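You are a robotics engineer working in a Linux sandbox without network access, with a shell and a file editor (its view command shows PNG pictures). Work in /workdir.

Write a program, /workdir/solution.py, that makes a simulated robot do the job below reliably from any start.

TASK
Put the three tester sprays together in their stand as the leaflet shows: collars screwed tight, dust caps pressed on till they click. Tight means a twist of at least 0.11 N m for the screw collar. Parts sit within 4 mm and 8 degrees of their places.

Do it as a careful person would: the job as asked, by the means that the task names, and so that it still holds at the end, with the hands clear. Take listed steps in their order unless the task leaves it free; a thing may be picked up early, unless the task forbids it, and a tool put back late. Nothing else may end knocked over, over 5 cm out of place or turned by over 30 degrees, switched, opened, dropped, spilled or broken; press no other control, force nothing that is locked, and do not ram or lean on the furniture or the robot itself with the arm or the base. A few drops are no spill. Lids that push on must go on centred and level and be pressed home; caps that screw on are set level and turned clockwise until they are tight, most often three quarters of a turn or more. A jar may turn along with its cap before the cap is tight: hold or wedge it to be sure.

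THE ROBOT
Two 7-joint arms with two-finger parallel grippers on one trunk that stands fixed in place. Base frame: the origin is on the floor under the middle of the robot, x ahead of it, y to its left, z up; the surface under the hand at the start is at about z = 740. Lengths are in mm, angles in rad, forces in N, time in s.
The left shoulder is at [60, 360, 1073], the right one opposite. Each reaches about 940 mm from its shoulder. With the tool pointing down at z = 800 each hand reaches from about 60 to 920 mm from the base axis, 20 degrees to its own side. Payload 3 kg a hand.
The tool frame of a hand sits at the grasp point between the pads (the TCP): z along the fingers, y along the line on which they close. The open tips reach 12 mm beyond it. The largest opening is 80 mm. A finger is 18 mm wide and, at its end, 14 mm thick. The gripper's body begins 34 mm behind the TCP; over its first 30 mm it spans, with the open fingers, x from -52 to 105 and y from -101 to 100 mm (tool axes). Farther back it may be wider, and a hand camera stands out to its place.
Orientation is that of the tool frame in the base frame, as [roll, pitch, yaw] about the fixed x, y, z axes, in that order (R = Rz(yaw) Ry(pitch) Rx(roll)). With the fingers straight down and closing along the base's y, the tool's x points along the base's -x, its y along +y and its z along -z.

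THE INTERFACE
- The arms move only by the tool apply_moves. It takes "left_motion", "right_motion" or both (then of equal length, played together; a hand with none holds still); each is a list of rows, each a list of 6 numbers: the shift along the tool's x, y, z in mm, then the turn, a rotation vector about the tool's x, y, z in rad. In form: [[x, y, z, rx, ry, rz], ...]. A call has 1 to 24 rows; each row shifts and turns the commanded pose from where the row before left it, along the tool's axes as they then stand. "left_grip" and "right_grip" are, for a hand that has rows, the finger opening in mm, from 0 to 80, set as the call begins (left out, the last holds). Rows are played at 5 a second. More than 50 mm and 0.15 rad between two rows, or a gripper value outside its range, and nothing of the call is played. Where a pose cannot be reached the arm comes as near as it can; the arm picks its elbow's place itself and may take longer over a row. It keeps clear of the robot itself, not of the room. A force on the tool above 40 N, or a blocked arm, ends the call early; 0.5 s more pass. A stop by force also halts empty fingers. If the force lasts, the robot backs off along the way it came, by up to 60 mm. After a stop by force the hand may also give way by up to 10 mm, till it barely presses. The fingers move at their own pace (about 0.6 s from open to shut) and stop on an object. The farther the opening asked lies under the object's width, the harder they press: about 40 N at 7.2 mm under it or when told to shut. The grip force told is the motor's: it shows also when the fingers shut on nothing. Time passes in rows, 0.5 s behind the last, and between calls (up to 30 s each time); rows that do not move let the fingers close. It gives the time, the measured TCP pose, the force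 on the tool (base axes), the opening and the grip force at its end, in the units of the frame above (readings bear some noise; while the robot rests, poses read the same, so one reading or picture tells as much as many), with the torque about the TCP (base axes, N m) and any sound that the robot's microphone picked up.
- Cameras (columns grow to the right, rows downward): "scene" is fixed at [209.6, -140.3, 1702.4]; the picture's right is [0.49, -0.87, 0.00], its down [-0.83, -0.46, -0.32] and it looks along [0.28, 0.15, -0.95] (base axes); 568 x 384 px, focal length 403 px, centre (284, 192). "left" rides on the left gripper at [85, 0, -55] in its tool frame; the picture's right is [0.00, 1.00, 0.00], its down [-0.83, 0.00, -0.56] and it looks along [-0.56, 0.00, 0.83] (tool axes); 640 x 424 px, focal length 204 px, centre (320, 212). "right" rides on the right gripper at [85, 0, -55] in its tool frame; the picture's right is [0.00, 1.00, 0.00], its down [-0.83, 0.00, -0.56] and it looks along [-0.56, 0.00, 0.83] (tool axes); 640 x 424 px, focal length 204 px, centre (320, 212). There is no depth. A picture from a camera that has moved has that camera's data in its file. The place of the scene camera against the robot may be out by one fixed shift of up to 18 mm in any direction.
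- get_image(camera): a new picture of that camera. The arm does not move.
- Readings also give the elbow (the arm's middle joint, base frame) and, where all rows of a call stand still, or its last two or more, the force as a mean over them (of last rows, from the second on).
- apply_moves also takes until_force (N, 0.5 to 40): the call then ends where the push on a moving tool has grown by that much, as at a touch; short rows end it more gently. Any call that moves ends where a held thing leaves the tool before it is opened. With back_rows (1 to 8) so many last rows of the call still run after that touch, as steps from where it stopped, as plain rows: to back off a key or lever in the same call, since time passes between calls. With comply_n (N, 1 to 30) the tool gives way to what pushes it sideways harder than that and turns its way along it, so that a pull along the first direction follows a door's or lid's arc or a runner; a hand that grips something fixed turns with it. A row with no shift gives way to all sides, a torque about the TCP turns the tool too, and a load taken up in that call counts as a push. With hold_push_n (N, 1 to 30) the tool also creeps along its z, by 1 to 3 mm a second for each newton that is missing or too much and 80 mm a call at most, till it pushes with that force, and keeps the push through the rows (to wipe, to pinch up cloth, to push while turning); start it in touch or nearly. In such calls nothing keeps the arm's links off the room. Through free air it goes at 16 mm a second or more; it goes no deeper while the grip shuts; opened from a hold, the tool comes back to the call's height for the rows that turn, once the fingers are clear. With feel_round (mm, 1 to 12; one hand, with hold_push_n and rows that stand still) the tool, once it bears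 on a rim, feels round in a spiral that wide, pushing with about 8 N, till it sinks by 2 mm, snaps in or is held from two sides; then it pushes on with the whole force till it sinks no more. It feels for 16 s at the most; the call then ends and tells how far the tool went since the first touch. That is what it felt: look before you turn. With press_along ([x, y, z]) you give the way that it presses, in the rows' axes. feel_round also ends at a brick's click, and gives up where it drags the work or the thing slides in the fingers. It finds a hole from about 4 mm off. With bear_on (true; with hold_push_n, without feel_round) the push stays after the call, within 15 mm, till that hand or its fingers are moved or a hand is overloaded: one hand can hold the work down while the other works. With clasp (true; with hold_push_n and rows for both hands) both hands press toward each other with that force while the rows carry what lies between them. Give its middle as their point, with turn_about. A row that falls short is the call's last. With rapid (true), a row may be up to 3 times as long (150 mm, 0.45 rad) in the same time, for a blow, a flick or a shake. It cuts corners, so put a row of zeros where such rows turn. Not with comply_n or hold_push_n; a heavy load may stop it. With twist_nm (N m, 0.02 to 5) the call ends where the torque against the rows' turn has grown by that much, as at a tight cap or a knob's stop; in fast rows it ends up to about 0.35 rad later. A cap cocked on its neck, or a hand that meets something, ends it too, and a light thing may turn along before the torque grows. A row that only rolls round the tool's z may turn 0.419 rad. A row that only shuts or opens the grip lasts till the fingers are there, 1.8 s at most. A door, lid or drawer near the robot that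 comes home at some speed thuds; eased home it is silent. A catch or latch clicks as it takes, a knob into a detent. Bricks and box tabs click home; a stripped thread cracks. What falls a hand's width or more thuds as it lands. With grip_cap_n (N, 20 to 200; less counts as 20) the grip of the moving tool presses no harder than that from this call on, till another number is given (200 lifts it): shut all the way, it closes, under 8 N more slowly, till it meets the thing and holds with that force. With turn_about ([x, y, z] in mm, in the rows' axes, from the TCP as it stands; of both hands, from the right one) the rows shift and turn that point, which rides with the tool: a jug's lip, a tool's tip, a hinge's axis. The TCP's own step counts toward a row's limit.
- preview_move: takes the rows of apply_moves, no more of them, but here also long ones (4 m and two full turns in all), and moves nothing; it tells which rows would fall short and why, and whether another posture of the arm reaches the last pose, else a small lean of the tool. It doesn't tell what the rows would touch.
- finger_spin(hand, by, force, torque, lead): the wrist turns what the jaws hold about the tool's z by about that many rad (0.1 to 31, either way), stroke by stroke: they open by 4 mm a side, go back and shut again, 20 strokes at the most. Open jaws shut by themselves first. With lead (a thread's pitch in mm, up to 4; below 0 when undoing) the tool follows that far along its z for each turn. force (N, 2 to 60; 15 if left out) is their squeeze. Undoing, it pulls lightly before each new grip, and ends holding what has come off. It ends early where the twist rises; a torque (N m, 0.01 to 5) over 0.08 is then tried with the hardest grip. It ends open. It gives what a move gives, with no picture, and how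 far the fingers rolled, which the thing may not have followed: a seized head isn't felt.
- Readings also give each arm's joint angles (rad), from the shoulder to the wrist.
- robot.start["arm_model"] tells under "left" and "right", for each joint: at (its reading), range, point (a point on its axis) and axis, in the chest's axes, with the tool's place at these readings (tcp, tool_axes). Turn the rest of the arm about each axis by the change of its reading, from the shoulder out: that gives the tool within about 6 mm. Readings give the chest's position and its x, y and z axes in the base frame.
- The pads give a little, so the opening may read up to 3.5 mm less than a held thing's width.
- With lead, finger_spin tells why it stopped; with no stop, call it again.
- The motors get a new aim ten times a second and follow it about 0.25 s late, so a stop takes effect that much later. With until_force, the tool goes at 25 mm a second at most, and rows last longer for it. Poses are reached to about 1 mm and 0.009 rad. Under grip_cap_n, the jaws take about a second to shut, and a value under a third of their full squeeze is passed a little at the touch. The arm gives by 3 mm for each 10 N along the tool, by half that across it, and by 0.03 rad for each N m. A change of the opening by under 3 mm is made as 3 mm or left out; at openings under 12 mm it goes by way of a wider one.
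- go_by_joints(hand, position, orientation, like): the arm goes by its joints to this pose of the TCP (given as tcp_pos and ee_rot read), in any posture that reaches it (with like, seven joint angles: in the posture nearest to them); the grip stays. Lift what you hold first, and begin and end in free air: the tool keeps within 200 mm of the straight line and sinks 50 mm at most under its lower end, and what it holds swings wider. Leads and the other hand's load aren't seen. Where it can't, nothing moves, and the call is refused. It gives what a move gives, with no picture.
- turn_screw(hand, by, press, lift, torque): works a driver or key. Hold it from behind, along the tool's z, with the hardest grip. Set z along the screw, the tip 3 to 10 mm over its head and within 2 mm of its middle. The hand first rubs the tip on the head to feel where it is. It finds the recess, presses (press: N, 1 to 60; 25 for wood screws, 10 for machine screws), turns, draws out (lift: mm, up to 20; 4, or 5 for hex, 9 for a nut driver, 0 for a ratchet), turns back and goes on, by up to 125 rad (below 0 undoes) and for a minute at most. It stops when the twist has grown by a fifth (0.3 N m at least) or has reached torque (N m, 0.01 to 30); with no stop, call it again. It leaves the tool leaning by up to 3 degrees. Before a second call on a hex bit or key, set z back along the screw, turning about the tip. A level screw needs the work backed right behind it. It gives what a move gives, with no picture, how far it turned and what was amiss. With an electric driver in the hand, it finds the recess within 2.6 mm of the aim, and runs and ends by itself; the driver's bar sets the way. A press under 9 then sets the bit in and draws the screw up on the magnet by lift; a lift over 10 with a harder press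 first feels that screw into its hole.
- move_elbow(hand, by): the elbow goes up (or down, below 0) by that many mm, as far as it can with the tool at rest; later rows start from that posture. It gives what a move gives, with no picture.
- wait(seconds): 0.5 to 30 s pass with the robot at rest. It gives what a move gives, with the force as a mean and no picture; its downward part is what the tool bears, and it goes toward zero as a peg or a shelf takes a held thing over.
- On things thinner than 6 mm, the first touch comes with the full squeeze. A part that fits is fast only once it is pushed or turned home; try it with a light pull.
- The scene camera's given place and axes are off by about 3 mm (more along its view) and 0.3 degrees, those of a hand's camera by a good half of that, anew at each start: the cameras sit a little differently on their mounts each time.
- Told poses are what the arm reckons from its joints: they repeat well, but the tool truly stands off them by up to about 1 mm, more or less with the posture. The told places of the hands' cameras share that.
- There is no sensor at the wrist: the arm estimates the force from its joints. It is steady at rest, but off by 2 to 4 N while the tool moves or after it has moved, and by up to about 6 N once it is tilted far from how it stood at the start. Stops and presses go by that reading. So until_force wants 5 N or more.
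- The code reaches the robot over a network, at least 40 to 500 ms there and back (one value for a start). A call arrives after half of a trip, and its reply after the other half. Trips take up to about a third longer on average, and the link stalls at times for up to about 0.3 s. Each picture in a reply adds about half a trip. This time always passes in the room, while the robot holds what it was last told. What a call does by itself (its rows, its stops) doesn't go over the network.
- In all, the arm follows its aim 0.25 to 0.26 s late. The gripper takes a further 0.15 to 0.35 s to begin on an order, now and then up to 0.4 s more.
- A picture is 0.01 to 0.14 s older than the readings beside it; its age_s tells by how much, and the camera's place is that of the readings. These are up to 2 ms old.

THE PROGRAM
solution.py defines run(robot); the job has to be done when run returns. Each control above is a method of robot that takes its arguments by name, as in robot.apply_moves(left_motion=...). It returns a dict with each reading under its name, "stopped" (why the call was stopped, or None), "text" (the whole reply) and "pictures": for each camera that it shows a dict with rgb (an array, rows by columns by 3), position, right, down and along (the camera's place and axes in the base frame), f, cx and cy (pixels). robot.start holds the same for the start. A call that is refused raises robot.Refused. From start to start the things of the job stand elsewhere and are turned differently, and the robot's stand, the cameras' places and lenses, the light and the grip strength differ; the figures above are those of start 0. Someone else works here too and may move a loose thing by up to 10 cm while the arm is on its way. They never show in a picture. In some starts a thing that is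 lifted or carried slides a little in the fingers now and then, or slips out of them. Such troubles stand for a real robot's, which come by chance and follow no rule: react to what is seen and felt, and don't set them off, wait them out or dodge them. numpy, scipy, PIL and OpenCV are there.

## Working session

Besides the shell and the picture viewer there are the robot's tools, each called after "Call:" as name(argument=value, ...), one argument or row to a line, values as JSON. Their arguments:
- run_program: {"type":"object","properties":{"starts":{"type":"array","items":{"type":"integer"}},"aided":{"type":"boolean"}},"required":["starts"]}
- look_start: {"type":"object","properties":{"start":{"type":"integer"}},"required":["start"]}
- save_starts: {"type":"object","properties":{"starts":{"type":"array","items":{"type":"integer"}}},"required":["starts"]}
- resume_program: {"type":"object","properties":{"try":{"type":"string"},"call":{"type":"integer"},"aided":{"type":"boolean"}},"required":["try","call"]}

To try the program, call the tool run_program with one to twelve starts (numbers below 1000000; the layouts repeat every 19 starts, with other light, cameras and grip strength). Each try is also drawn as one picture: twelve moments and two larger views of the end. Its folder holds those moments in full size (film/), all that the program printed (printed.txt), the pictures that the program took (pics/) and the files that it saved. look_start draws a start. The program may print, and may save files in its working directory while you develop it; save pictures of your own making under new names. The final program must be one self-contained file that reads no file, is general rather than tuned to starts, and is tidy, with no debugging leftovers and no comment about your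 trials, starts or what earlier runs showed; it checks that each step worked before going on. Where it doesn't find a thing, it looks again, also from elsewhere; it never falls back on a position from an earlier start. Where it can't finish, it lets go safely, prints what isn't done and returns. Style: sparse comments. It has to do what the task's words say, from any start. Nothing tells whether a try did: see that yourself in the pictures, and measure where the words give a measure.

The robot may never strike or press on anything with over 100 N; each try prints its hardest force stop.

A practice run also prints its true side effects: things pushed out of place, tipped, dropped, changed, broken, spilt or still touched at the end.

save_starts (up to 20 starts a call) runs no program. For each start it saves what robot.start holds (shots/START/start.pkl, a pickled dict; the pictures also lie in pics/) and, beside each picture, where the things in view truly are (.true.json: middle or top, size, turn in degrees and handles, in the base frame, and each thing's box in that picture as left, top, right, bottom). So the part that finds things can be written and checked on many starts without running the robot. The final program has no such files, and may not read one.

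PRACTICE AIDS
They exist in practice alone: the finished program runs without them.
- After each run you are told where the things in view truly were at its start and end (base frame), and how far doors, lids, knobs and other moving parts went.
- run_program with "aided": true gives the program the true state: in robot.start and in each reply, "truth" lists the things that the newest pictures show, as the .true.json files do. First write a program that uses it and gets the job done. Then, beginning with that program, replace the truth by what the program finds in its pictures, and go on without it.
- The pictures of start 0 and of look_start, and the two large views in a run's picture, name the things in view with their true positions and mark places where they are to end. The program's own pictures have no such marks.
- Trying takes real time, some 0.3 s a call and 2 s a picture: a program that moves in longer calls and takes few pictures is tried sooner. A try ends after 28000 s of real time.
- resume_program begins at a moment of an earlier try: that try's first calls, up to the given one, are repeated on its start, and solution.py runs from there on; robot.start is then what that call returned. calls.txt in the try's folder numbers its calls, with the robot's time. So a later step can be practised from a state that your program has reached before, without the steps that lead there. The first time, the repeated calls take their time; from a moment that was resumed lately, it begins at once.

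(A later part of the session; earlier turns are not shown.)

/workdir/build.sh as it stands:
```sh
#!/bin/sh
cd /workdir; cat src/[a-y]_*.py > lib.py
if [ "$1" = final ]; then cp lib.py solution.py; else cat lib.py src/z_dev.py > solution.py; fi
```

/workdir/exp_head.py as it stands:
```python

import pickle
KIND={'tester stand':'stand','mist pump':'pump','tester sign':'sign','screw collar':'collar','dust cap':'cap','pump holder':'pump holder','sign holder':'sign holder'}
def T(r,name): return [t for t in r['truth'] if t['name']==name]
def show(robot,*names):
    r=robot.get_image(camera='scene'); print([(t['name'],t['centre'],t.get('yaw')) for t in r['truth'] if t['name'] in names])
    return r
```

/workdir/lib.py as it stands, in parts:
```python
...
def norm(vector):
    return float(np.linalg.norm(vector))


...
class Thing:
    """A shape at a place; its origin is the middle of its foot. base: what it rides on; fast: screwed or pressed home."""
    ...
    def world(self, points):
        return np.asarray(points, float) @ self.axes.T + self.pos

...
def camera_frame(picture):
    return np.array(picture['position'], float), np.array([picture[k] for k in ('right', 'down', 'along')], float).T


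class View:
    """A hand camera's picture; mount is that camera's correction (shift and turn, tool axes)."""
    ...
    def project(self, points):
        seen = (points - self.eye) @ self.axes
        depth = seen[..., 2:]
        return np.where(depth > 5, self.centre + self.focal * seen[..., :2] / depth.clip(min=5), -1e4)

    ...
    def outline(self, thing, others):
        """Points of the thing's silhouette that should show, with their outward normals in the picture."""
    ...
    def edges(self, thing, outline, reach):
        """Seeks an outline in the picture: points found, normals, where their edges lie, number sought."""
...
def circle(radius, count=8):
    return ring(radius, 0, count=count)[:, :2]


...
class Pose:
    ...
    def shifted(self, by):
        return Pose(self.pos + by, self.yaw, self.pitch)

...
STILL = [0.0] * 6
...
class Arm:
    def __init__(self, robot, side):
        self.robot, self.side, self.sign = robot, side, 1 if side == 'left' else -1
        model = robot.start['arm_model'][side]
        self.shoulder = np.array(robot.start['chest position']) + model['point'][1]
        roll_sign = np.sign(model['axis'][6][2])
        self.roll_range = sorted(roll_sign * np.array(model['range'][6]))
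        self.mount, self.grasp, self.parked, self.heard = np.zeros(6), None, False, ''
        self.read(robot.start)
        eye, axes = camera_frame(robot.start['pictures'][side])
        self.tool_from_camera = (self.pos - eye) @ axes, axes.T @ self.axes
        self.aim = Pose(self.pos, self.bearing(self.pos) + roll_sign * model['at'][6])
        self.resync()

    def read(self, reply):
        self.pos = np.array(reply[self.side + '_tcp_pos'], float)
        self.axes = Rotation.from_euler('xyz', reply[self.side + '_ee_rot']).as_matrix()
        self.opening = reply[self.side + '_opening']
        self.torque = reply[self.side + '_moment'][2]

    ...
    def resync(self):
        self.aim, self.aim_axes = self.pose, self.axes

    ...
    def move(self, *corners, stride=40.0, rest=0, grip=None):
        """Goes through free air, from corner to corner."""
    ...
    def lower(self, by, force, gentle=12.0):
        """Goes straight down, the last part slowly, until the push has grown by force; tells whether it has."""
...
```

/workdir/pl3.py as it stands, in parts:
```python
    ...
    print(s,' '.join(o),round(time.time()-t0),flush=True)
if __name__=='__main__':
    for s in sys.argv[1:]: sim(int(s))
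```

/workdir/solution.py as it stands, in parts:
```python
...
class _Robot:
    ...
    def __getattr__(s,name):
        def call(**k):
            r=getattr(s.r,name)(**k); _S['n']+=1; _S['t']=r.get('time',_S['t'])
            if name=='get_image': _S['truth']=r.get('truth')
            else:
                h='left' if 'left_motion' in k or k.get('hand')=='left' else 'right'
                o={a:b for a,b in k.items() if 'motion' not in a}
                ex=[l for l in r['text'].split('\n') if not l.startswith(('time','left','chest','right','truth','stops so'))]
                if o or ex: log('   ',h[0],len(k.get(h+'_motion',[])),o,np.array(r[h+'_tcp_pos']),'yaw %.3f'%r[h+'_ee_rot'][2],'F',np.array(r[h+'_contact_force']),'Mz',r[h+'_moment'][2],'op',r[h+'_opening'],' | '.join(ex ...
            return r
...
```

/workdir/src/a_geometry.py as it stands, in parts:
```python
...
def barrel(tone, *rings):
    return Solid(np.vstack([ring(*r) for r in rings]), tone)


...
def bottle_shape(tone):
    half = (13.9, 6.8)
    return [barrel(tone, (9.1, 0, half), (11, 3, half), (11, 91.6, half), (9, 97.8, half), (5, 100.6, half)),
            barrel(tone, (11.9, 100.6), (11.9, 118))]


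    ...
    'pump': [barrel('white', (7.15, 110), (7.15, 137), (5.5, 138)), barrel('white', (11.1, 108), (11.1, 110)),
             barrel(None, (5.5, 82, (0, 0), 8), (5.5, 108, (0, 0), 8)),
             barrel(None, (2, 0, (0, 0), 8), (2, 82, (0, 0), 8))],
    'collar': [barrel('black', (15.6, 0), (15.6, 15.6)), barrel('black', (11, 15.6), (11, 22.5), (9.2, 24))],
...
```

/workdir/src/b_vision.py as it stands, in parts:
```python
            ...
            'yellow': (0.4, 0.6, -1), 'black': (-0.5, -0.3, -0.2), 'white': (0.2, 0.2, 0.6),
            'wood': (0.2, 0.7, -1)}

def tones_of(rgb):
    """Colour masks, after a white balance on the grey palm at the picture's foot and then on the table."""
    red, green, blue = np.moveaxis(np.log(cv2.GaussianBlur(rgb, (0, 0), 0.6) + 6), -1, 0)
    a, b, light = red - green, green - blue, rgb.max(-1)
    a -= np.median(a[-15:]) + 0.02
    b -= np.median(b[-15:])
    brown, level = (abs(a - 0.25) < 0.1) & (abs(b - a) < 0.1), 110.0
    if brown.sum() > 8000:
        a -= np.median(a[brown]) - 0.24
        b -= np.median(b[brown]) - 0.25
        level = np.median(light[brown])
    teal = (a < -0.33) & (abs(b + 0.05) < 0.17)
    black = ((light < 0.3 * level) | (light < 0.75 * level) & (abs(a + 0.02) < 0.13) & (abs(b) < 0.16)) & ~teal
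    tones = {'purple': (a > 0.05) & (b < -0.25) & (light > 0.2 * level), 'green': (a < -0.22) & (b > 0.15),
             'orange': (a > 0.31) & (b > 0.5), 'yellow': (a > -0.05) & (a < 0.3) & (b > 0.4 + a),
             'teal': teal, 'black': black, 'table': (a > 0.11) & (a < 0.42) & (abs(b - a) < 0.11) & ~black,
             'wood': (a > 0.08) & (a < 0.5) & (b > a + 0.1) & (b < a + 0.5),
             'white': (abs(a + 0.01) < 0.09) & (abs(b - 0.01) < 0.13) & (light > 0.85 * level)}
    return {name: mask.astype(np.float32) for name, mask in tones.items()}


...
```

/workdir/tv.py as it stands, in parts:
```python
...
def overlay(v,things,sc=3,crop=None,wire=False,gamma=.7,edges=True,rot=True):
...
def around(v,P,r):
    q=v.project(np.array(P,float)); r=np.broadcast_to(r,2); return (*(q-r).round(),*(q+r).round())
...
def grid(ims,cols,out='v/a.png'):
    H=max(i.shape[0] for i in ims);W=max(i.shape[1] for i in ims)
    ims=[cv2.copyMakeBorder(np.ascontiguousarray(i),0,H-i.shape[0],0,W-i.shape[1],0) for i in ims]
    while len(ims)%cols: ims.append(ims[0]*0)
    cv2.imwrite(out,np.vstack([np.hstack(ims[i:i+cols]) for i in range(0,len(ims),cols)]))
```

```bash
cd /workdir; cut -c1-210 runs/017_start0/log.txt | grep -v "^ " | sed -n '1,28p;72,135p'
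```

```text
#0 0s SURVEY  real 0
#2 6s     r 6 {'right_grip': 80.0} [400.1 -170.1 1045.2] yaw 3.141 F [1.2 2.1 2.2] Mz 0.02 op 80.00 
#4 9s     r 9 {'right_grip': 80.0} [659.3 -169.9 1044.9] yaw 3.141 F [1.6 1.2 2.1] Mz -0.05 op 80.00 
#6 12s     r 11 {'right_grip': 80.0} [559.6 0.1 1044.8] yaw -2.093 F [0.0 2.0 2.3] Mz -0.06 op 80.00 
#9 20s     l 13 {'left_grip': 80.0} [400.0 170.2 1044.1] yaw 3.140 F [0.8 -0.4 -1.0] Mz -0.05 op 80.00 
#11 23s     l 9 {'left_grip': 80.0} [659.5 170.4 1044.8] yaw 3.140 F [1.1 -1.5 -1.6] Mz 0.06 op 80.00 
#13 26s     l 11 {'left_grip': 80.0} [559.2 -0.0 1044.3] yaw 2.092 F [1.7 -0.5 -1.3] Mz 0.02 op 80.00 
#14 26s PICK orange left cost 1 at [ 466. -211.  740.] yaw 10 pitch 0 to [622.  95. 750.] seat real 50
#15 35s     l 12 {'left_grip': 72.0} [465.3 -210.6 923.8] yaw -2.972 F [1.3 0.2 -0.6] Mz -0.04 op 72.00 
#16 35s   measure orange 1 True n 94 share 0.71 moved [-0.6 0.0] -1.8 at [465.3 -211.1 740.0] TRUE[0.7 0.1 0.0] dyaw -0.2 tilt 0
#18 37s   measure orange 2 True n 224 share 0.79 moved [0.1 -0.0] -0.2 at [465.3 -211.1 740.0] TRUE[0.7 0.1 0.0] dyaw -0.0 tilt 0
#22 44s     l 10 {'until_force': 8} [465.9 -211.5 828.0] yaw -3.007 F [1.3 -2.0 -0.5] Mz 0.19 op 72.00 
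#24 46s   measure orange 3 True n 295 share 0.71 moved [0.3 0.1] -0.2 at [465.7 -211.0 740.0] TRUE[0.3 0.0 0.0] dyaw 0.1 tilt 0
#26 49s     l 1 {'left_grip': 0.0} [465.6 -210.9 828.1] yaw -3.007 F [0.4 -1.1 0.0] Mz 0.13 op 49.60 
#27 49s   inhand orange n 79 share 0.61 dx dz ddeg [0.2 -0.8 0.3] TRUE[0.3 1.0 -0.0] dyaw 0.2 tilt 0
#28 51s PLACE orange real 91
#30 54s   measure stand 1 True n 723 share 0.64 moved [0.2 -0.6] 0.0 at [630.8 16.0 740.0] TRUE[0.2 0.0 0.0] dyaw 0.1 tilt 0
#30 54s   inhand orange n 82 share 0.63 dx dz ddeg [0.6 -0.1 0.6] TRUE[0.1 0.7 -0.5] dyaw -0.1 tilt 0
#32 56s   inhand orange n 88 share 0.68 dx dz ddeg [0.6 -0.3 0.7] TRUE[0.1 0.6 -0.5] dyaw -0.1 tilt 0
#32 56s   measure stand 2 True n 1452 share 0.63 moved [0.0 0.1] -0.0 at [630.9 16.0 740.0] TRUE[0.1 -0.0 0.0] dyaw 0.1 tilt 0
#36 65s     l 15 {'until_force': 6} [622.9 95.5 838.0] yaw 3.089 F [1.5 -0.5 0.3] Mz 0.23 op 49.60 stopped in row 14 (left hand): the force on the tool changed by as much as was asked; the commanded pose now li
#38 67s     l 1 {'left_grip': 59.0} [622.3 95.8 838.0] yaw 3.089 F [0.9 -1.2 -0.4] Mz 0.12 op 59.60 
#39 69s PICK green left cost 1 at [375. -36. 740.] yaw -85 pitch 0 to [618.  17. 750.] seat real 142
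#40 74s     l 14 {'left_grip': 58.0} [374.0 -35.8 924.3] yaw 1.655 F [0.7 -0.8 -1.2] Mz 0.03 op 59.60 
#41 74s   measure green 1 True n 108 share 0.77 moved [0.8 -0.3] -4.2 at [375.9 -36.4 740.0] TRUE[0.1 -0.6 0.0] dyaw 0.5 tilt 0
#43 76s   measure green 2 True n 231 share 0.80 moved [0.0 -0.0] -0.3 at [375.9 -36.4 740.0] TRUE[0.1 -0.6 0.0] dyaw 0.8 tilt 0
#47 83s     l 10 {'until_force': 8} [376.5 -35.8 827.2] yaw 1.573 F [0.5 1.1 -0.8] Mz -0.02 op 59.60 
#49 84s   measure green 3 True n 321 share 0.76 moved [0.2 -0.3] -0.4 at [376.1 -36.7 740.0] TRUE[-0.1 -0.3 0.0] dyaw 1.2 tilt 0
#121 203s   measure pump 1 True n 75 share 0.99 moved [-0.4 -0.2] 0.0 at [649.6 231.0 754.0] TRUE[-0.6 0.0 0.0] dyaw 0.9 tilt 0
#123 206s   measure pump 2 True n 149 share 0.81 moved [-0.7 0.1] 0.0 at [648.9 231.1 754.0] TRUE[0.1 -0.1 0.0] dyaw 0.9 tilt 0
#127 212s     l 7 {'until_force': 8} [649.5 231.1 881.6] yaw 3.109 F [0.7 -0.1 0.9] Mz 0.09 op 36.20 
#129 213s   measure pump 3 True n 207 share 0.64 moved [-0.4 0.0] 0.0 at [648.5 231.1 754.0] TRUE[0.5 -0.1 0.0] dyaw 0.9 tilt 0
#133 219s     l 1 {'left_grip': 0.0} [649.1 231.1 882.6] yaw 3.108 F [0.4 -0.8 -0.2] Mz 0.05 op 13.20 
#134 219s   inhand pump n 21 share 0.25 dx dz ddeg [-1.3 -0.6 0.2] TRUE[0.5 0.4 0.0] dyaw 0.9 tilt 0
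#135 222s PLACE pump real 470
#138 229s   measure green 1 True n 79 share 0.87 moved [0.3 -0.5] -0.2 at [619.1 17.7 750.0] TRUE[-1.1 0.3 0.0] dyaw 1.4 tilt 0
#138 229s   inhand pump n 23 share 0.26 dx dz ddeg [4.3 -1.3 0.5] TRUE[-1.4 -0.1 -0.2] dyaw 0.9 tilt 0
#140 231s   inhand pump n 25 share 0.28 dx dz ddeg [3.8 -0.6 0.6] TRUE[-1.8 -0.0 0.3] dyaw 0.9 tilt 0
#140 231s   measure green 2 True n 161 share 0.89 moved [0.3 -0.1] -0.2 at [619.3 17.6 750.0] TRUE[-1.3 0.4 0.0] dyaw 1.5 tilt 0
#144 243s     l 18 {'until_force': 6} [618.4 16.4 888.6] yaw -0.051 F [-0.2 -0.5 0.4] Mz 0.05 op 13.20 stopped in row 18 (left hand): the force on the tool changed by as much as was asked; the commanded pose no
#146 245s     l 1 {'left_grip': 23.0} [618.3 16.4 888.6] yaw -0.051 F [-0.2 -0.6 0.0] Mz 0.05 op 23.20 
#147 247s PICK pump left cost 8 at [602. 233. 754.] yaw -2 pitch 0 to [623.  96. 760.] seat real 527
#148 253s     l 24 {'left_grip': 36.0} [602.4 215.9 955.9] yaw 2.869 F [-0.2 -0.9 -0.9] Mz -0.16 op 36.20 
#149 255s     l 4 {'left_grip': 36.0} [601.7 232.6 958.1] yaw 3.110 F [0.2 -0.7 -1.5] Mz -0.02 op 36.20 
#150 255s   measure pump 1 True n 73 share 0.96 moved [-0.2 -0.7] 0.0 at [601.8 232.0 754.0] TRUE[-0.8 -0.0 0.0] dyaw 0.9 tilt 0
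#152 257s   measure pump 2 True n 169 share 0.93 moved [-0.1 0.1] 0.0 at [601.7 232.2 754.0] TRUE[-0.7 -0.2 0.0] dyaw 0.9 tilt 0
#154 261s     l 7 {'until_force': 8} [602.0 232.0 882.3] yaw 3.109 F [0.2 0.6 0.0] Mz 0.13 op 36.20 
#156 262s   measure pump 3 True n 247 share 0.76 moved [-0.3 0.0] 0.0 at [601.4 232.2 754.0] TRUE[-0.4 -0.2 0.0] dyaw 0.9 tilt 0
#160 268s     l 1 {'left_grip': 0.0} [601.3 232.6 882.5] yaw 3.109 F [0.7 1.2 -0.5] Mz 0.03 op 13.20 
#161 268s   inhand pump n 29 share 0.34 dx dz ddeg [11.0 13.8 14.2] TRUE[-0.4 0.5 0.0] dyaw 0.9 tilt 0
#162 271s PLACE pump real 565
#165 278s   measure orange 1 True n 60 share 0.77 moved [1.6 -0.8] -0.5 at [624.7 95.3 750.0] TRUE[-1.7 -0.3 0.0] dyaw 0.5 tilt 0
#165 278s   inhand pump n 27 share 0.39 dx dz ddeg [-21.9 -1.0 -14.1] TRUE[-1.4 -0.5 -0.6] dyaw 0.7 tilt 0
#167 280s   inhand pump n 25 share 0.36 dx dz ddeg [-22.6 -0.8 -14.1] TRUE[-0.9 -0.8 0.3] dyaw 0.7 tilt 0
#167 280s   measure orange 2 True n 128 share 0.78 moved [0.9 0.1] -0.1 at [625.6 95.5 750.0] TRUE[-2.6 -0.5 0.0] dyaw 0.6 tilt 0
#171 292s     l 18 {'until_force': 6} [626.2 95.6 888.4] yaw -0.054 F [0.6 0.2 0.4] Mz 0.02 op 13.20 stopped in row 17 (left hand): the force on the tool changed by as much as was asked; the commanded pose now 
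#173 294s     l 1 {'left_grip': 23.0} [625.8 96.0 888.4] yaw -0.054 F [-0.5 1.1 -0.1] Mz -0.08 op 23.20 
#174 296s PICK collar left cost 0 at [373. 122. 740.] yaw -40 pitch 0 to [614. -60. 863.] seat real 619
#175 302s     l 23 {'left_grip': 53.0} [372.5 121.4 829.2] yaw 2.447 F [-0.2 0.7 -1.2] Mz 0.11 op 53.20 
#176 302s   measure collar 1 True n 110 share 0.95 moved [-0.4 1.2] 0.0 at [372.3 123.0 740.0] TRUE[0.7 -1.0 0.0] dyaw -48.0 tilt 0
#178 304s   measure collar 2 True n 207 share 0.83 moved [0.2 -0.1] 0.0 at [372.5 122.8 740.0] TRUE[0.5 -0.8 0.0] dyaw -48.0 tilt 0
#182 311s     l 7 {'until_force': 8} [372.3 123.6 754.0] yaw 2.439 F [-1.1 -0.6 1.1] Mz 0.00 op 53.20 
#184 312s   measure collar 3 True n 314 share 0.80 moved [0.2 -0.0] 0.0 at [372.7 122.8 740.0] TRUE[0.3 -0.8 0.0] dyaw -48.0 tilt 0
#188 318s     l 1 {'left_grip': 0.0} [372.9 122.7 753.1] yaw 2.438 F [1.1 0.5 0.1] Mz -0.01 op 30.40 
#189 318s   inhand collar n 62 share 0.60 dx dz ddeg [-1.4 1.7 1.5] TRUE[0.4 -0.7 0.0] dyaw -48.0 tilt 0
#190 319s PLACE collar real 655
#192 323s   measure purple 1 True n 42 share 0.58 moved [0.3 -2.3] -2.2 at [615.5 -62.6 750.0] TRUE[-1.5 2.6 0.0] dyaw 2.9 tilt 0
#192 323s   inhand collar n 98 share 0.96 dx dz ddeg [1.1 -1.6 -1.2] TRUE[0.8 -0.2 -0.2] dyaw -48.4 tilt 0
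#194 325s   inhand collar n 97 share 0.95 dx dz ddeg [0.8 -1.6 -3.0] TRUE[0.3 -0.5 -0.2] dyaw -48.4 tilt 0
#194 325s   measure purple 2 True n 90 share 0.58 moved [-1.7 2.0] 2.8 at [613.8 -60.6 750.0] TRUE[0.2 0.6 0.0] dyaw 0.1 tilt 0
#198 333s     l 16 {'until_force': 6} [614.5 -60.4 881.5] yaw 2.567 F [-0.1 1.4 0.6] Mz -0.03 op 30.30 stopped in row 14 (left hand): the force on the tool changed by as much as was asked; the commanded pose no
#199 334s TROUBLE in place the collar did not reach its place
#199 334s Traceback (most recent call last):
<run_path>.Trouble: the collar did not reach its place

#199 334s END real 695
```

```bash
cd /workdir; export OMP_NUM_THREADS=1; cat > rv.py <<'E'
from tv import *
import sys,os
def load(run,n):
    run=glob.glob(f'runs/{run}*')[0] if not run.startswith('runs') else run
    d=pickle.load(open(f'{run}/look{n:03d}.pkl','rb'))
    rgb=cv2.imread(f"{run}/pics/{n+d.get('off',0):03d}_{d['side']}.png")[:,:,::-1]
    ld=d['load'] and Thing(d['load'][0],d['load'][1],axes=d['load'][2])
    v=View(dict(d['pic'],rgb=rgb),d['pos'],d['axes'],d['opening'],d['mount'],ld)
    v.things=[Thing(k,p,axes=a) for k,p,a in d['things']]; v.truth=d['truth']; return v
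def draw(v,near=70,sc=3,r=(90,100),at=None,marks=True):
    c=v.hand.world([0,0,25]) if at is None else at
    T=[t for t in v.things if norm((t.pos-v.hand.pos)[:2])<near]+([v.load] if v.load else [])
    im=overlay(v,[],sc,around(v,c,r),rot=False); x0,y0=around(v,c,r)[:2]
    for t in T*marks:
        ol=v.outline(t,v.things)
        for tone,pts,n in ol:
            for q in v.project(t.world(pts)): cv2.circle(im,tuple(np.round(((q-[x0,y0])*sc-.5)*8).astype(int)),7,(0,0,255),-1,cv2.LINE_AA,3)
        for q in v.edges(t,ol,2.5)[2]: cv2.circle(im,tuple(np.round(((q-[x0,y0])*sc-.5)*8).astype(int)),7,(0,255,255),-1,cv2.LINE_AA,3)
    return im[::-1,::-1]
if __name__=='__main__':
    grid([draw(load(sys.argv[1],int(n))) for n in sys.argv[2:]],3)
E
python3 rv.py 017 161 165 167 189 192 194; head -20 runs/017_start0/calls.txt | cut -c1-200
```

```text
1 3.9 s apply_moves
2 5.8 s apply_moves
3 6.0 s get_image
4 8.7 s apply_moves
5 9.0 s get_image
6 12.1 s apply_moves
7 12.3 s get_image
8 16.9 s apply_moves
9 20.2 s apply_moves
10 20.5 s get_image
11 23.2 s apply_moves
12 23.4 s get_image
13 26.5 s apply_moves
14 26.8 s get_image
15 35.1 s apply_moves
16 35.4 s get_image
17 37.3 s apply_moves
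18 37.5 s get_image
19 39.0 s apply_moves
20 40.4 s apply_moves[ WARN:0@0.257] global loadsave.cpp:275 findDecoder imread_('runs/017_start0/pics/161_left.png'): can't open/read file: check file path/integrity
Traceback (most recent call last):
  File "/workdir/rv.py", line 21, in <module>
    grid([draw(load(sys.argv[1],int(n))) for n in sys.argv[2:]],3)
               ~~~~^^^^^^^^^^^^^^^^^^^^
  File "/workdir/rv.py", line 6, in load
    rgb=cv2.imread(f"{run}/pics/{n+d.get('off',0):03d}_{d['side']}.png")[:,:,::-1]
        ~~~~~~~~~~~~~~~~~~~~~~~~~~~~~~~~~~~~~~~~~~~~~~~~~~~~~~~~~~~~~~~~^^^^^^^^^^
TypeError: 'NoneType' object is not subscriptable
```

View /workdir/v/a.png

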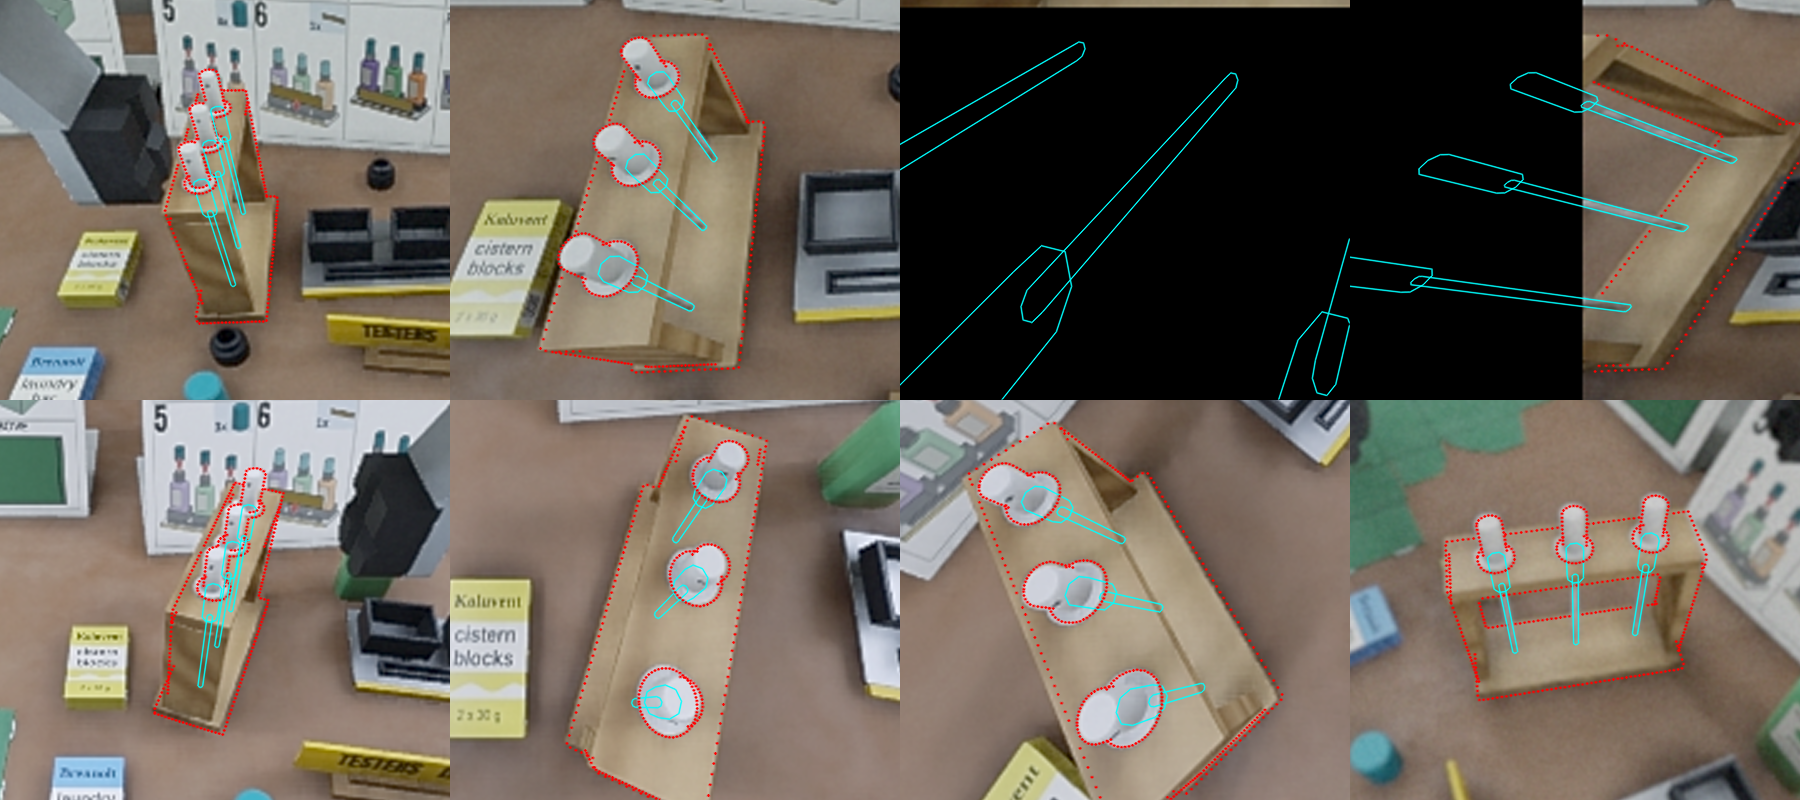

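```bash
cd /workdir; ls runs/017_start0/pics | grep -v json | tr '\n' ' '; ls runs/017_start0 | tr '\n' ' '; ls -l --time-style=full-iso runs/017_start0/look*.pkl | awk '{print substr($7,1,8),$9}' | sed 's/runs.*look//' | head -24 | tr '\n' ' '
```

```text
000_left.png 000_right.png 000_scene.png 004_right.png 006_right.png 009_right.png 013_left.png 015_left.png 018_left.png 021_left.png 023_left.png 031_left.png 034_left.png 038_left.png 041_left.png 053_left.png 055_left.png 063_left.png 069_left.png 072_left.png 075_left.png 086_left.png 088_left.png 094_left.png 100_left.png 103_left.png 106_left.png 117_left.png 119_left.png 126_left.png 130_left.png 135_left.png 137_left.png 148_left.png 150_left.png 157_left.png 162_left.png 167_left.png 169_left.png 180_left.png 183_left.png 187_left.png 192_left.png 197_left.png 199_left.png 209_left.png 211_left.png 218_left.png 223_left.png 226_left.png 229_left.png calls.txt film film.png log.txt look003.pkl look005.pkl look007.pkl look010.pkl look012.pkl look014.pkl look016.pkl look018.pkl look024.pkl look027.pkl look030.pkl look032.pkl look041.pkl look043.pkl look049.pkl look054.pkl look057.pkl look059.pkl look068.pkl look070.pkl look075.pkl look080.pkl look083.pkl look085.pkl look094.pkl look096.pkl look102.pkl look106.pkl look110.pkl look112.pkl look121.pkl look123.pkl look129.pkl look134.pkl look138.pkl look140.pkl look150.pkl look152.pkl look156.pkl look161.pkl look165.pkl look167.pkl look176.pkl look178.pkl look184.pkl look189.pkl look192.pkl look194.pkl pics printed.txt solution.py 10:50:09 003.pkl 10:50:14 005.pkl 10:50:20 007.pkl 10:50:33 010.pkl 10:50:38 012.pkl 10:50:44 014.pkl 10:51:01 016.pkl 10:51:06 018.pkl 10:51:19 024.pkl 10:51:26 027.pkl 10:51:42 030.pkl 10:51:50 032.pkl 10:52:30 041.pkl 10:52:34 043.pkl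 10:52:47 049.pkl 10:52:58 054.pkl 10:53:12 057.pkl 10:53:21 059.pkl 10:54:01 068.pkl 10:54:05 070.pkl 10:54:16 075.pkl 10:54:29 080.pkl 10:54:44 083.pkl 10:54:51 085.pkl 
```

```bash
cd /workdir; export OMP_NUM_THREADS=1; for s in 0 1 2 3 4 5 6 7 8 9; do stat -c '%y' runs/013_start$s/right_s0.pkl runs/013_start$s/left_c2.pkl | cut -c12-19 | tr '\n' ' '; echo -n '| '; done; python3 - <<'E'
p='/workdir/rv.py'; s=open(p).read()
s=s.replace("""    rgb=cv2.imread(f"{run}/pics/{n+d.get('off',0):03d}_{d['side']}.png")[:,:,::-1]
""","""    ls=sorted(glob.glob(run+'/look*.pkl')); ps=[f for f in sorted(glob.glob(run+'/pics/*.png'),key=lambda f:int(os.path.basename(f).split('_')[0])) if not os.path.basename(f).startswith('000')]
    rgb=d['rgb'] if 'rgb' in d else cv2.imread(ps[ls.index(f'{run}/look{n:03d}.pkl')+len(ps)-len(ls)])[:,:,::-1]
""")
open(p,'w').write(s)
E
python3 rv.py 017 161 165 167 189 192 194
```

```text
09:51:53 09:52:40 | 09:51:53 09:52:37 | 09:52:21 09:53:12 | 09:52:19 09:53:06 | 09:51:51 09:52:43 | 09:51:52 09:52:40 | 09:52:47 09:53:35 | 09:52:45 09:53:37 | 09:52:21 09:53:10 | 09:52:22 09:53:12 | 
```

View /workdir/v/a.png

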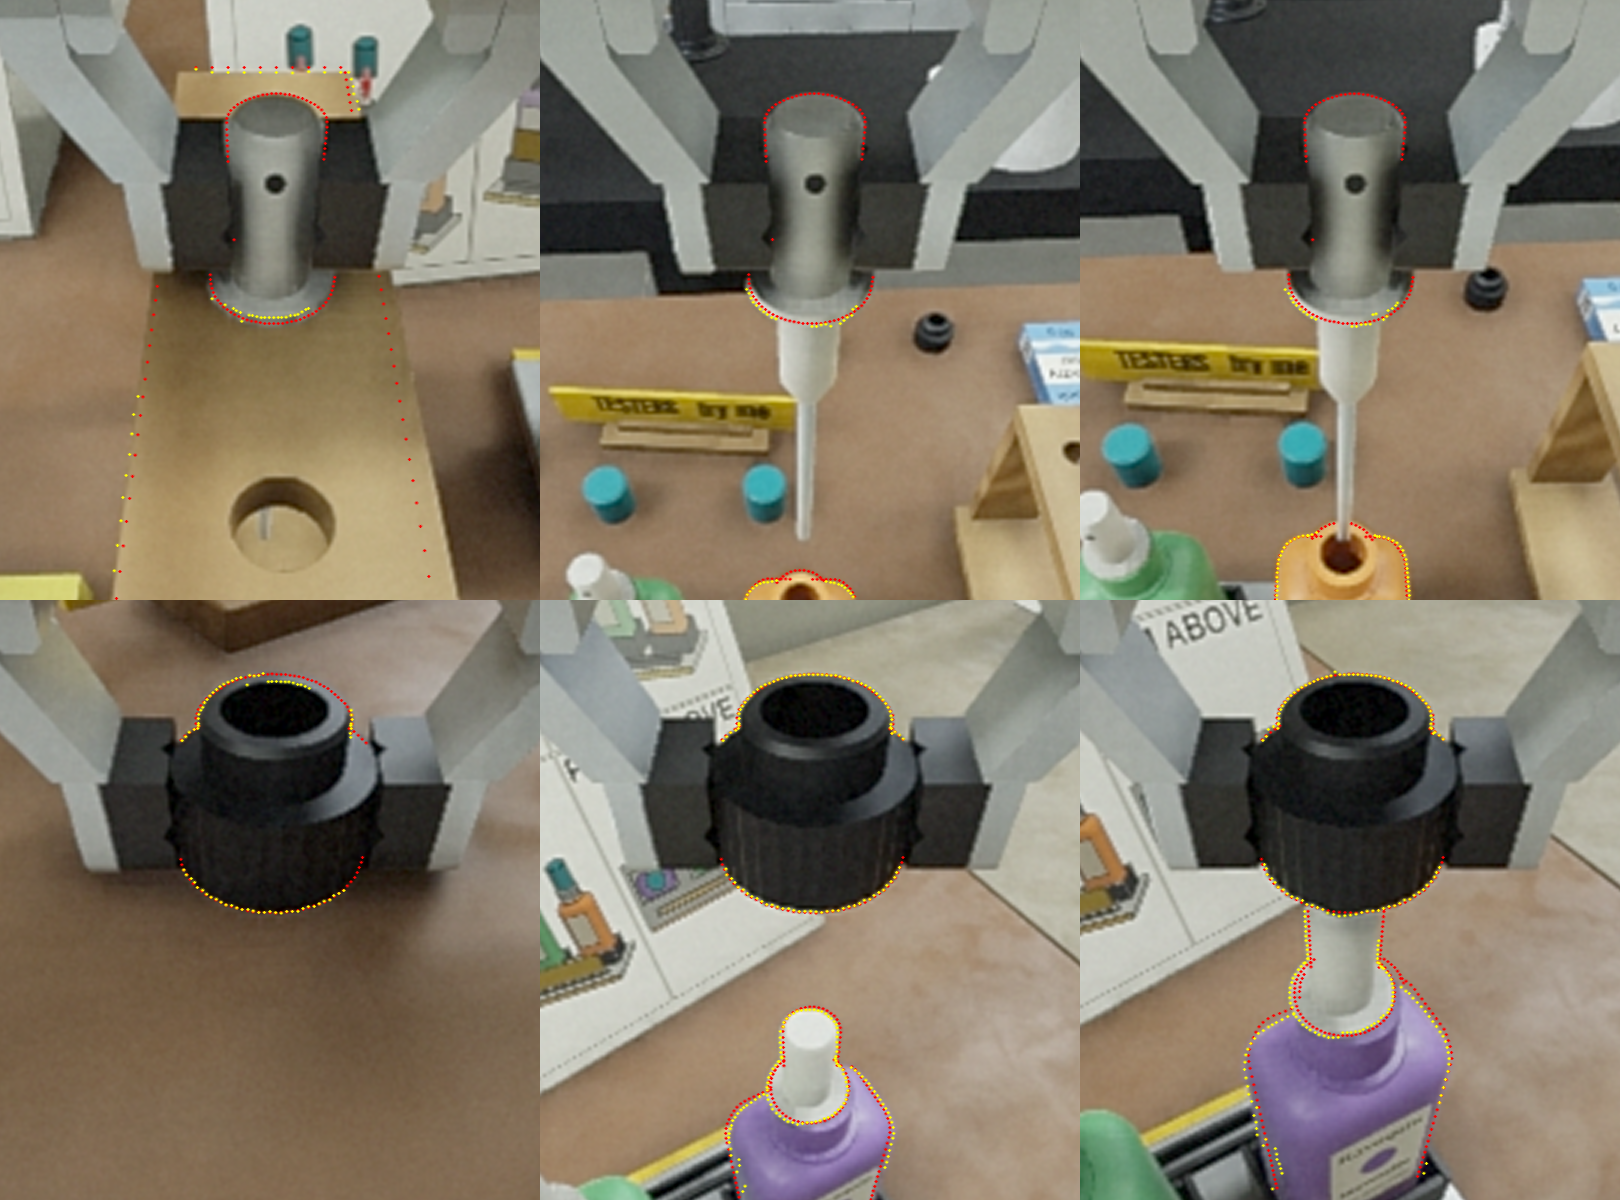

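```bash
cd /workdir; cat > exp.py <<'E'
def run(robot):
    L=Arm(robot,'left'); p0=L.pose; np.set_printoptions(precision=2,suppress=True)
    def rep(tag): print(tag,L.pos,'err',L.pos-L.aim.pos)
    def feel(w,f):
        r=robot.apply_moves(left_motion=[STILL]*2,hold_push_n=f,feel_round=w); L.read(r); L.resync()
        print('feel',r['time'],L.pos,r['left_contact_force'],[l for l in r['text'].split('\n') if not l.startswith(('time','left','chest','right','truth','stops so'))])
        t=robot.get_image(camera='left')['truth']; print([(x['name'][:6],x['centre'],x['tilt']) for x in t if abs(x['centre'][0]-615)<9 and abs(x['centre'][1]+60)<9])
    print(robot.start['time']); rep('start'); feel(3,8)
    L.move(p0.shifted([0,0,40]),stride=15,rest=2); rep('up')
    for d in ([.5,0,0],[.5,0,0],[-.5,0,0],[-.5,0,0],[0,.5,0],[0,.5,0],[0,-.5,0],[0,-.5,0],[0,0,-8],[0,0,-8],[.5,0,-4],[0,.5,-4],[-.5,-.5,-4]):
        L.move(L.aim.shifted(d),stride=4,rest=1); rep(d)
    L.move(p0.shifted([-1.5,-1.5,4]),rest=1); print(L.lower(14,6)); rep('low'); feel(3,8)
E
python3 - <<'E'
s=open('/workdir/lib.py').read()
s=s.replace("""        model = robot.start['arm_model'][side]""","""        model = pickle.load(open('/workdir/shots/0/start.pkl','rb'))['arm_model'][side] if 'arm_model' not in robot.start else robot.start['arm_model'][side]""")
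s=s.replace("eye, axes = camera_frame(robot.start['pictures'][side])","eye, axes = camera_frame(robot.get_image(camera=side)['pictures'][side])")
open('/workdir/solution.py','w').write(s+open('/workdir/exp_head.py').read()+open('/workdir/exp.py').read().replace("    L=Arm(","    print(list(robot.start)); L=Arm("))
E
```

```text
(no output)
```

Call:
resume_program(
  try="017_start0",
  call=199,
  aided=true,
)

```text
start 0: the program ran to its end; ended at 391 s after 21 calls; force stops 0; side effects: ts collar0 is still touched; picture: runs/018_start0/film.png
truly, at the start (base frame, mm): tester stand middle [631.0, 16.0, 758.0], turned 87.0 degrees; purple spray bottle middle [341.0, -138.0, 799.0], turned 78.0 degrees; mist pump middle [553.0, 233.0, 823.0], turned -91.0 degrees; green spray bottle middle [376.0, -37.0, 799.0], turned -89.0 degrees; mist pump middle [601.0, 232.0, 823.0], turned -91.0 degrees; orange spray bottle middle [466.0, -211.0, 799.0], turned 98.0 degrees; mist pump middle [649.0, 231.0, 823.0], turned -91.0 degrees; tester sign middle [446.0, 23.0, 767.0], turned -96.0 degrees; screw collar middle [373.0, 122.0, 752.0], turned -48.0 degrees; dust cap middle [506.0, -23.0, 756.0], turned 160.0 degrees; screw collar middle [364.0, 218.0, 752.0], turned 85.0 degrees; dust cap middle [531.0, -133.0, 756.0], turned 21.0 degrees; screw collar middle [471.0, -107.0, 752.0], turned -121.0 degrees; dust cap middle [510.0, 79.0, 756.0], turned 140.0 degrees; pump holder middle [601.0, 232.0, 801.0], turned -91.0 degrees; cistern blocks carton middle [549.0, 315.0, 749.0], turned -90.0 degrees
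truly, at the end (base frame, mm): tester stand middle [631.0, 16.0, 758.0], turned 87.0 degrees; purple spray bottle middle [615.0, -62.0, 809.0], turned 89.0 degrees; mist pump middle [615.0, -62.0, 829.0], turned 91.0 degrees; green spray bottle middle [618.0, 18.0, 809.0], turned -92.0 degrees; mist pump middle [625.0, 97.0, 829.0], turned 87.0 degrees; orange spray bottle middle [623.0, 95.0, 809.0], turned 87.0 degrees; mist pump middle [618.0, 17.0, 829.0], turned 88.0 degrees; tester sign middle [446.0, 23.0, 767.0], turned -96.0 degrees; screw collar middle [616.0, -63.0, 875.0], turned -39.0 degrees; dust cap middle [506.0, -23.0, 756.0], turned 160.0 degrees; screw collar middle [364.0, 218.0, 752.0], turned 85.0 degrees; dust cap middle [531.0, -133.0, 756.0], turned 21.0 degrees; screw collar middle [471.0, -107.0, 752.0], turned -121.0 degrees; dust cap middle [510.0, 79.0, 756.0], turned 140.0 degrees; sign holder middle [446.0, 23.0, 749.0], turned -6.0 degrees; tester spray leaflet middle [840.0, 43.0, 873.0], turned -84.0 degrees
truly, parts that move: green mailer front wall turns from 90 (shut) to 0 (open) degrees: 0 at the start, 0 to 0 on the way, 0 at the end; green mailer right front ear turns from 90 (shut) to 0 (open) degrees: -0 at the start, -0 to -0 on the way, -0 at the end
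['stopped', 'text', 'time', 'left_tcp_pos', 'left_ee_rot', 'left_contact_force', 'left_mean force', 'left_moment', 'left_opening', 'left_finger_force', 'left_joint angles', 'left_elbow', 'right_tcp_pos', 'right_ee_rot', 'right_contact_force', 'right_mean force', 'right_moment', 'right_opening', 'right_finger_force', 'right_joint angles', 'right_elbow', "left joints allow a turn about the tool's z of", 'chest position', 'chest axes', 'truth', 'pictures', 'arm_model']
334.3
start [614.1 -59.3 881.8] err [0. 0. 0.]
feel 352.0 [617.1 -59.8 881.8] [-2.8, 0.9, 9.1] ['the left tool went since the first touch: [2.5, 0.3, 0.2]']
[('purple', [616.0, -61.0, 809.0], 1), ('mist p', [617.0, -60.0, 829.0], 1), ('screw ', [618.0, -60.0, 880.0], 0)]
up [614.  -57.8 916.3] err [0. 0. 0.]
[0.5, 0, 0] [615.  -57.3 916.2] err [ 0.5  0.5 -0.1]
[0.5, 0, 0] [614.9 -57.4 916.2] err [-0.1  0.4 -0.1]
[-0.5, 0, 0] [614.9 -57.4 916.2] err [ 0.4  0.4 -0.1]
[-0.5, 0, 0] [613.9 -57.9 916.2] err [-0.1 -0.1 -0.1]
[0, 0.5, 0] [613.9 -57.8 916.2] err [-0.1 -0.5 -0.1]
[0, 0.5, 0] [614.5 -56.7 916.2] err [ 0.5  0.1 -0.1]
[0, -0.5, 0] [614.5 -56.7 916.2] err [ 0.5  0.6 -0.1]
[0, -0.5, 0] [613.9 -57.9 916.2] err [-0.1 -0.1 -0.1]
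[0, 0, -8] [613.8 -57.8 908.5] err [-0.2  0.   0.2]
[0, 0, -8] [614.1 -58.1 900.4] err [ 0.1 -0.3  0.1]
[0.5, 0, -4] [614.3 -58.  896.7] err [-0.2 -0.2  0.4]
[0, 0.5, -4] [614.7 -57.8 892.7] err [ 0.2 -0.5  0.4]
[-0.5, -0.5, -4] [614.7 -57.8 888.3] err [0.7 0.  0. ]
True
low [613.5 -61.  881.7] err [0. 0. 0.]
feel 390.6 [615.3 -62.8 876.9] [1.4, 2.0, 8.4] ['the left tool went since the first touch: [1.9, -1.6, -4.6]']
[('purple', [615.0, -62.0, 809.0], 1), ('mist p', [615.0, -62.0, 829.0], 1), ('screw ', [616.0, -63.0, 875.0], 1)]
```

```bash
cd /workdir; export OMP_NUM_THREADS=1; grep -o "stopped in row.*" runs/017_start0/log.txt | head -1; python3 - <<'E'
p='/workdir/src/a_geometry.py'; s=open(p).read()
s=s.replace("""            barrel(tone, (11.9, 100.6), (11.9, 118))]""","""            barrel(tone, (11.9, 100.6), (11.9, 118)), barrel('mouth', (8.3, 117.9), (8.3, 118))]""")
s=s.replace("""             barrel(None, (5.5, 82, (0, 0), 8), (5.5, 108, (0, 0), 8)),
             barrel(None, (2, 0, (0, 0), 8), (2, 82, (0, 0), 8))],""","""             barrel('white', (2, 74), (5.6, 82), (5.6, 108)), barrel('white', (2, 0), (2, 74))],""")
open(p,'w').write(s)
p='/workdir/src/b_vision.py'; s=open(p).read()
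s=s.replace("""            'wood': (0.2, 0.7, -1)}""","""            'wood': (0.2, 0.7, -1), 'mouth': (-0.4, -0.4, -0.2)}""")
s=s.replace("""             'white': (abs""","""             'mouth': light < 0.6 * cv2.dilate(light, np.ones((9, 9))),
             'white': (abs""")
open(p,'w').write(s)
E
./build.sh; cat > t3.py <<'E'
from rv import *
ims=[]
for n in (112,138,167):
    v=load('017',n); ims.append(draw(v,sc=5,r=(45,75),at=v.hand.world([0,0,65])))
for n in (18,24,43):
    v=load('017',n); ims.append(draw(v,near=30,sc=3.5,r=(64,75),at=v.hand.world([0,0,30 if n!=24 else 0])))
grid(ims,3)
E
python3 t3.py
```

```text
stopped in row 14 (left hand): the force on the tool changed by as much as was asked; the commanded pose now lies on the row's line, as far along as the tool got
```

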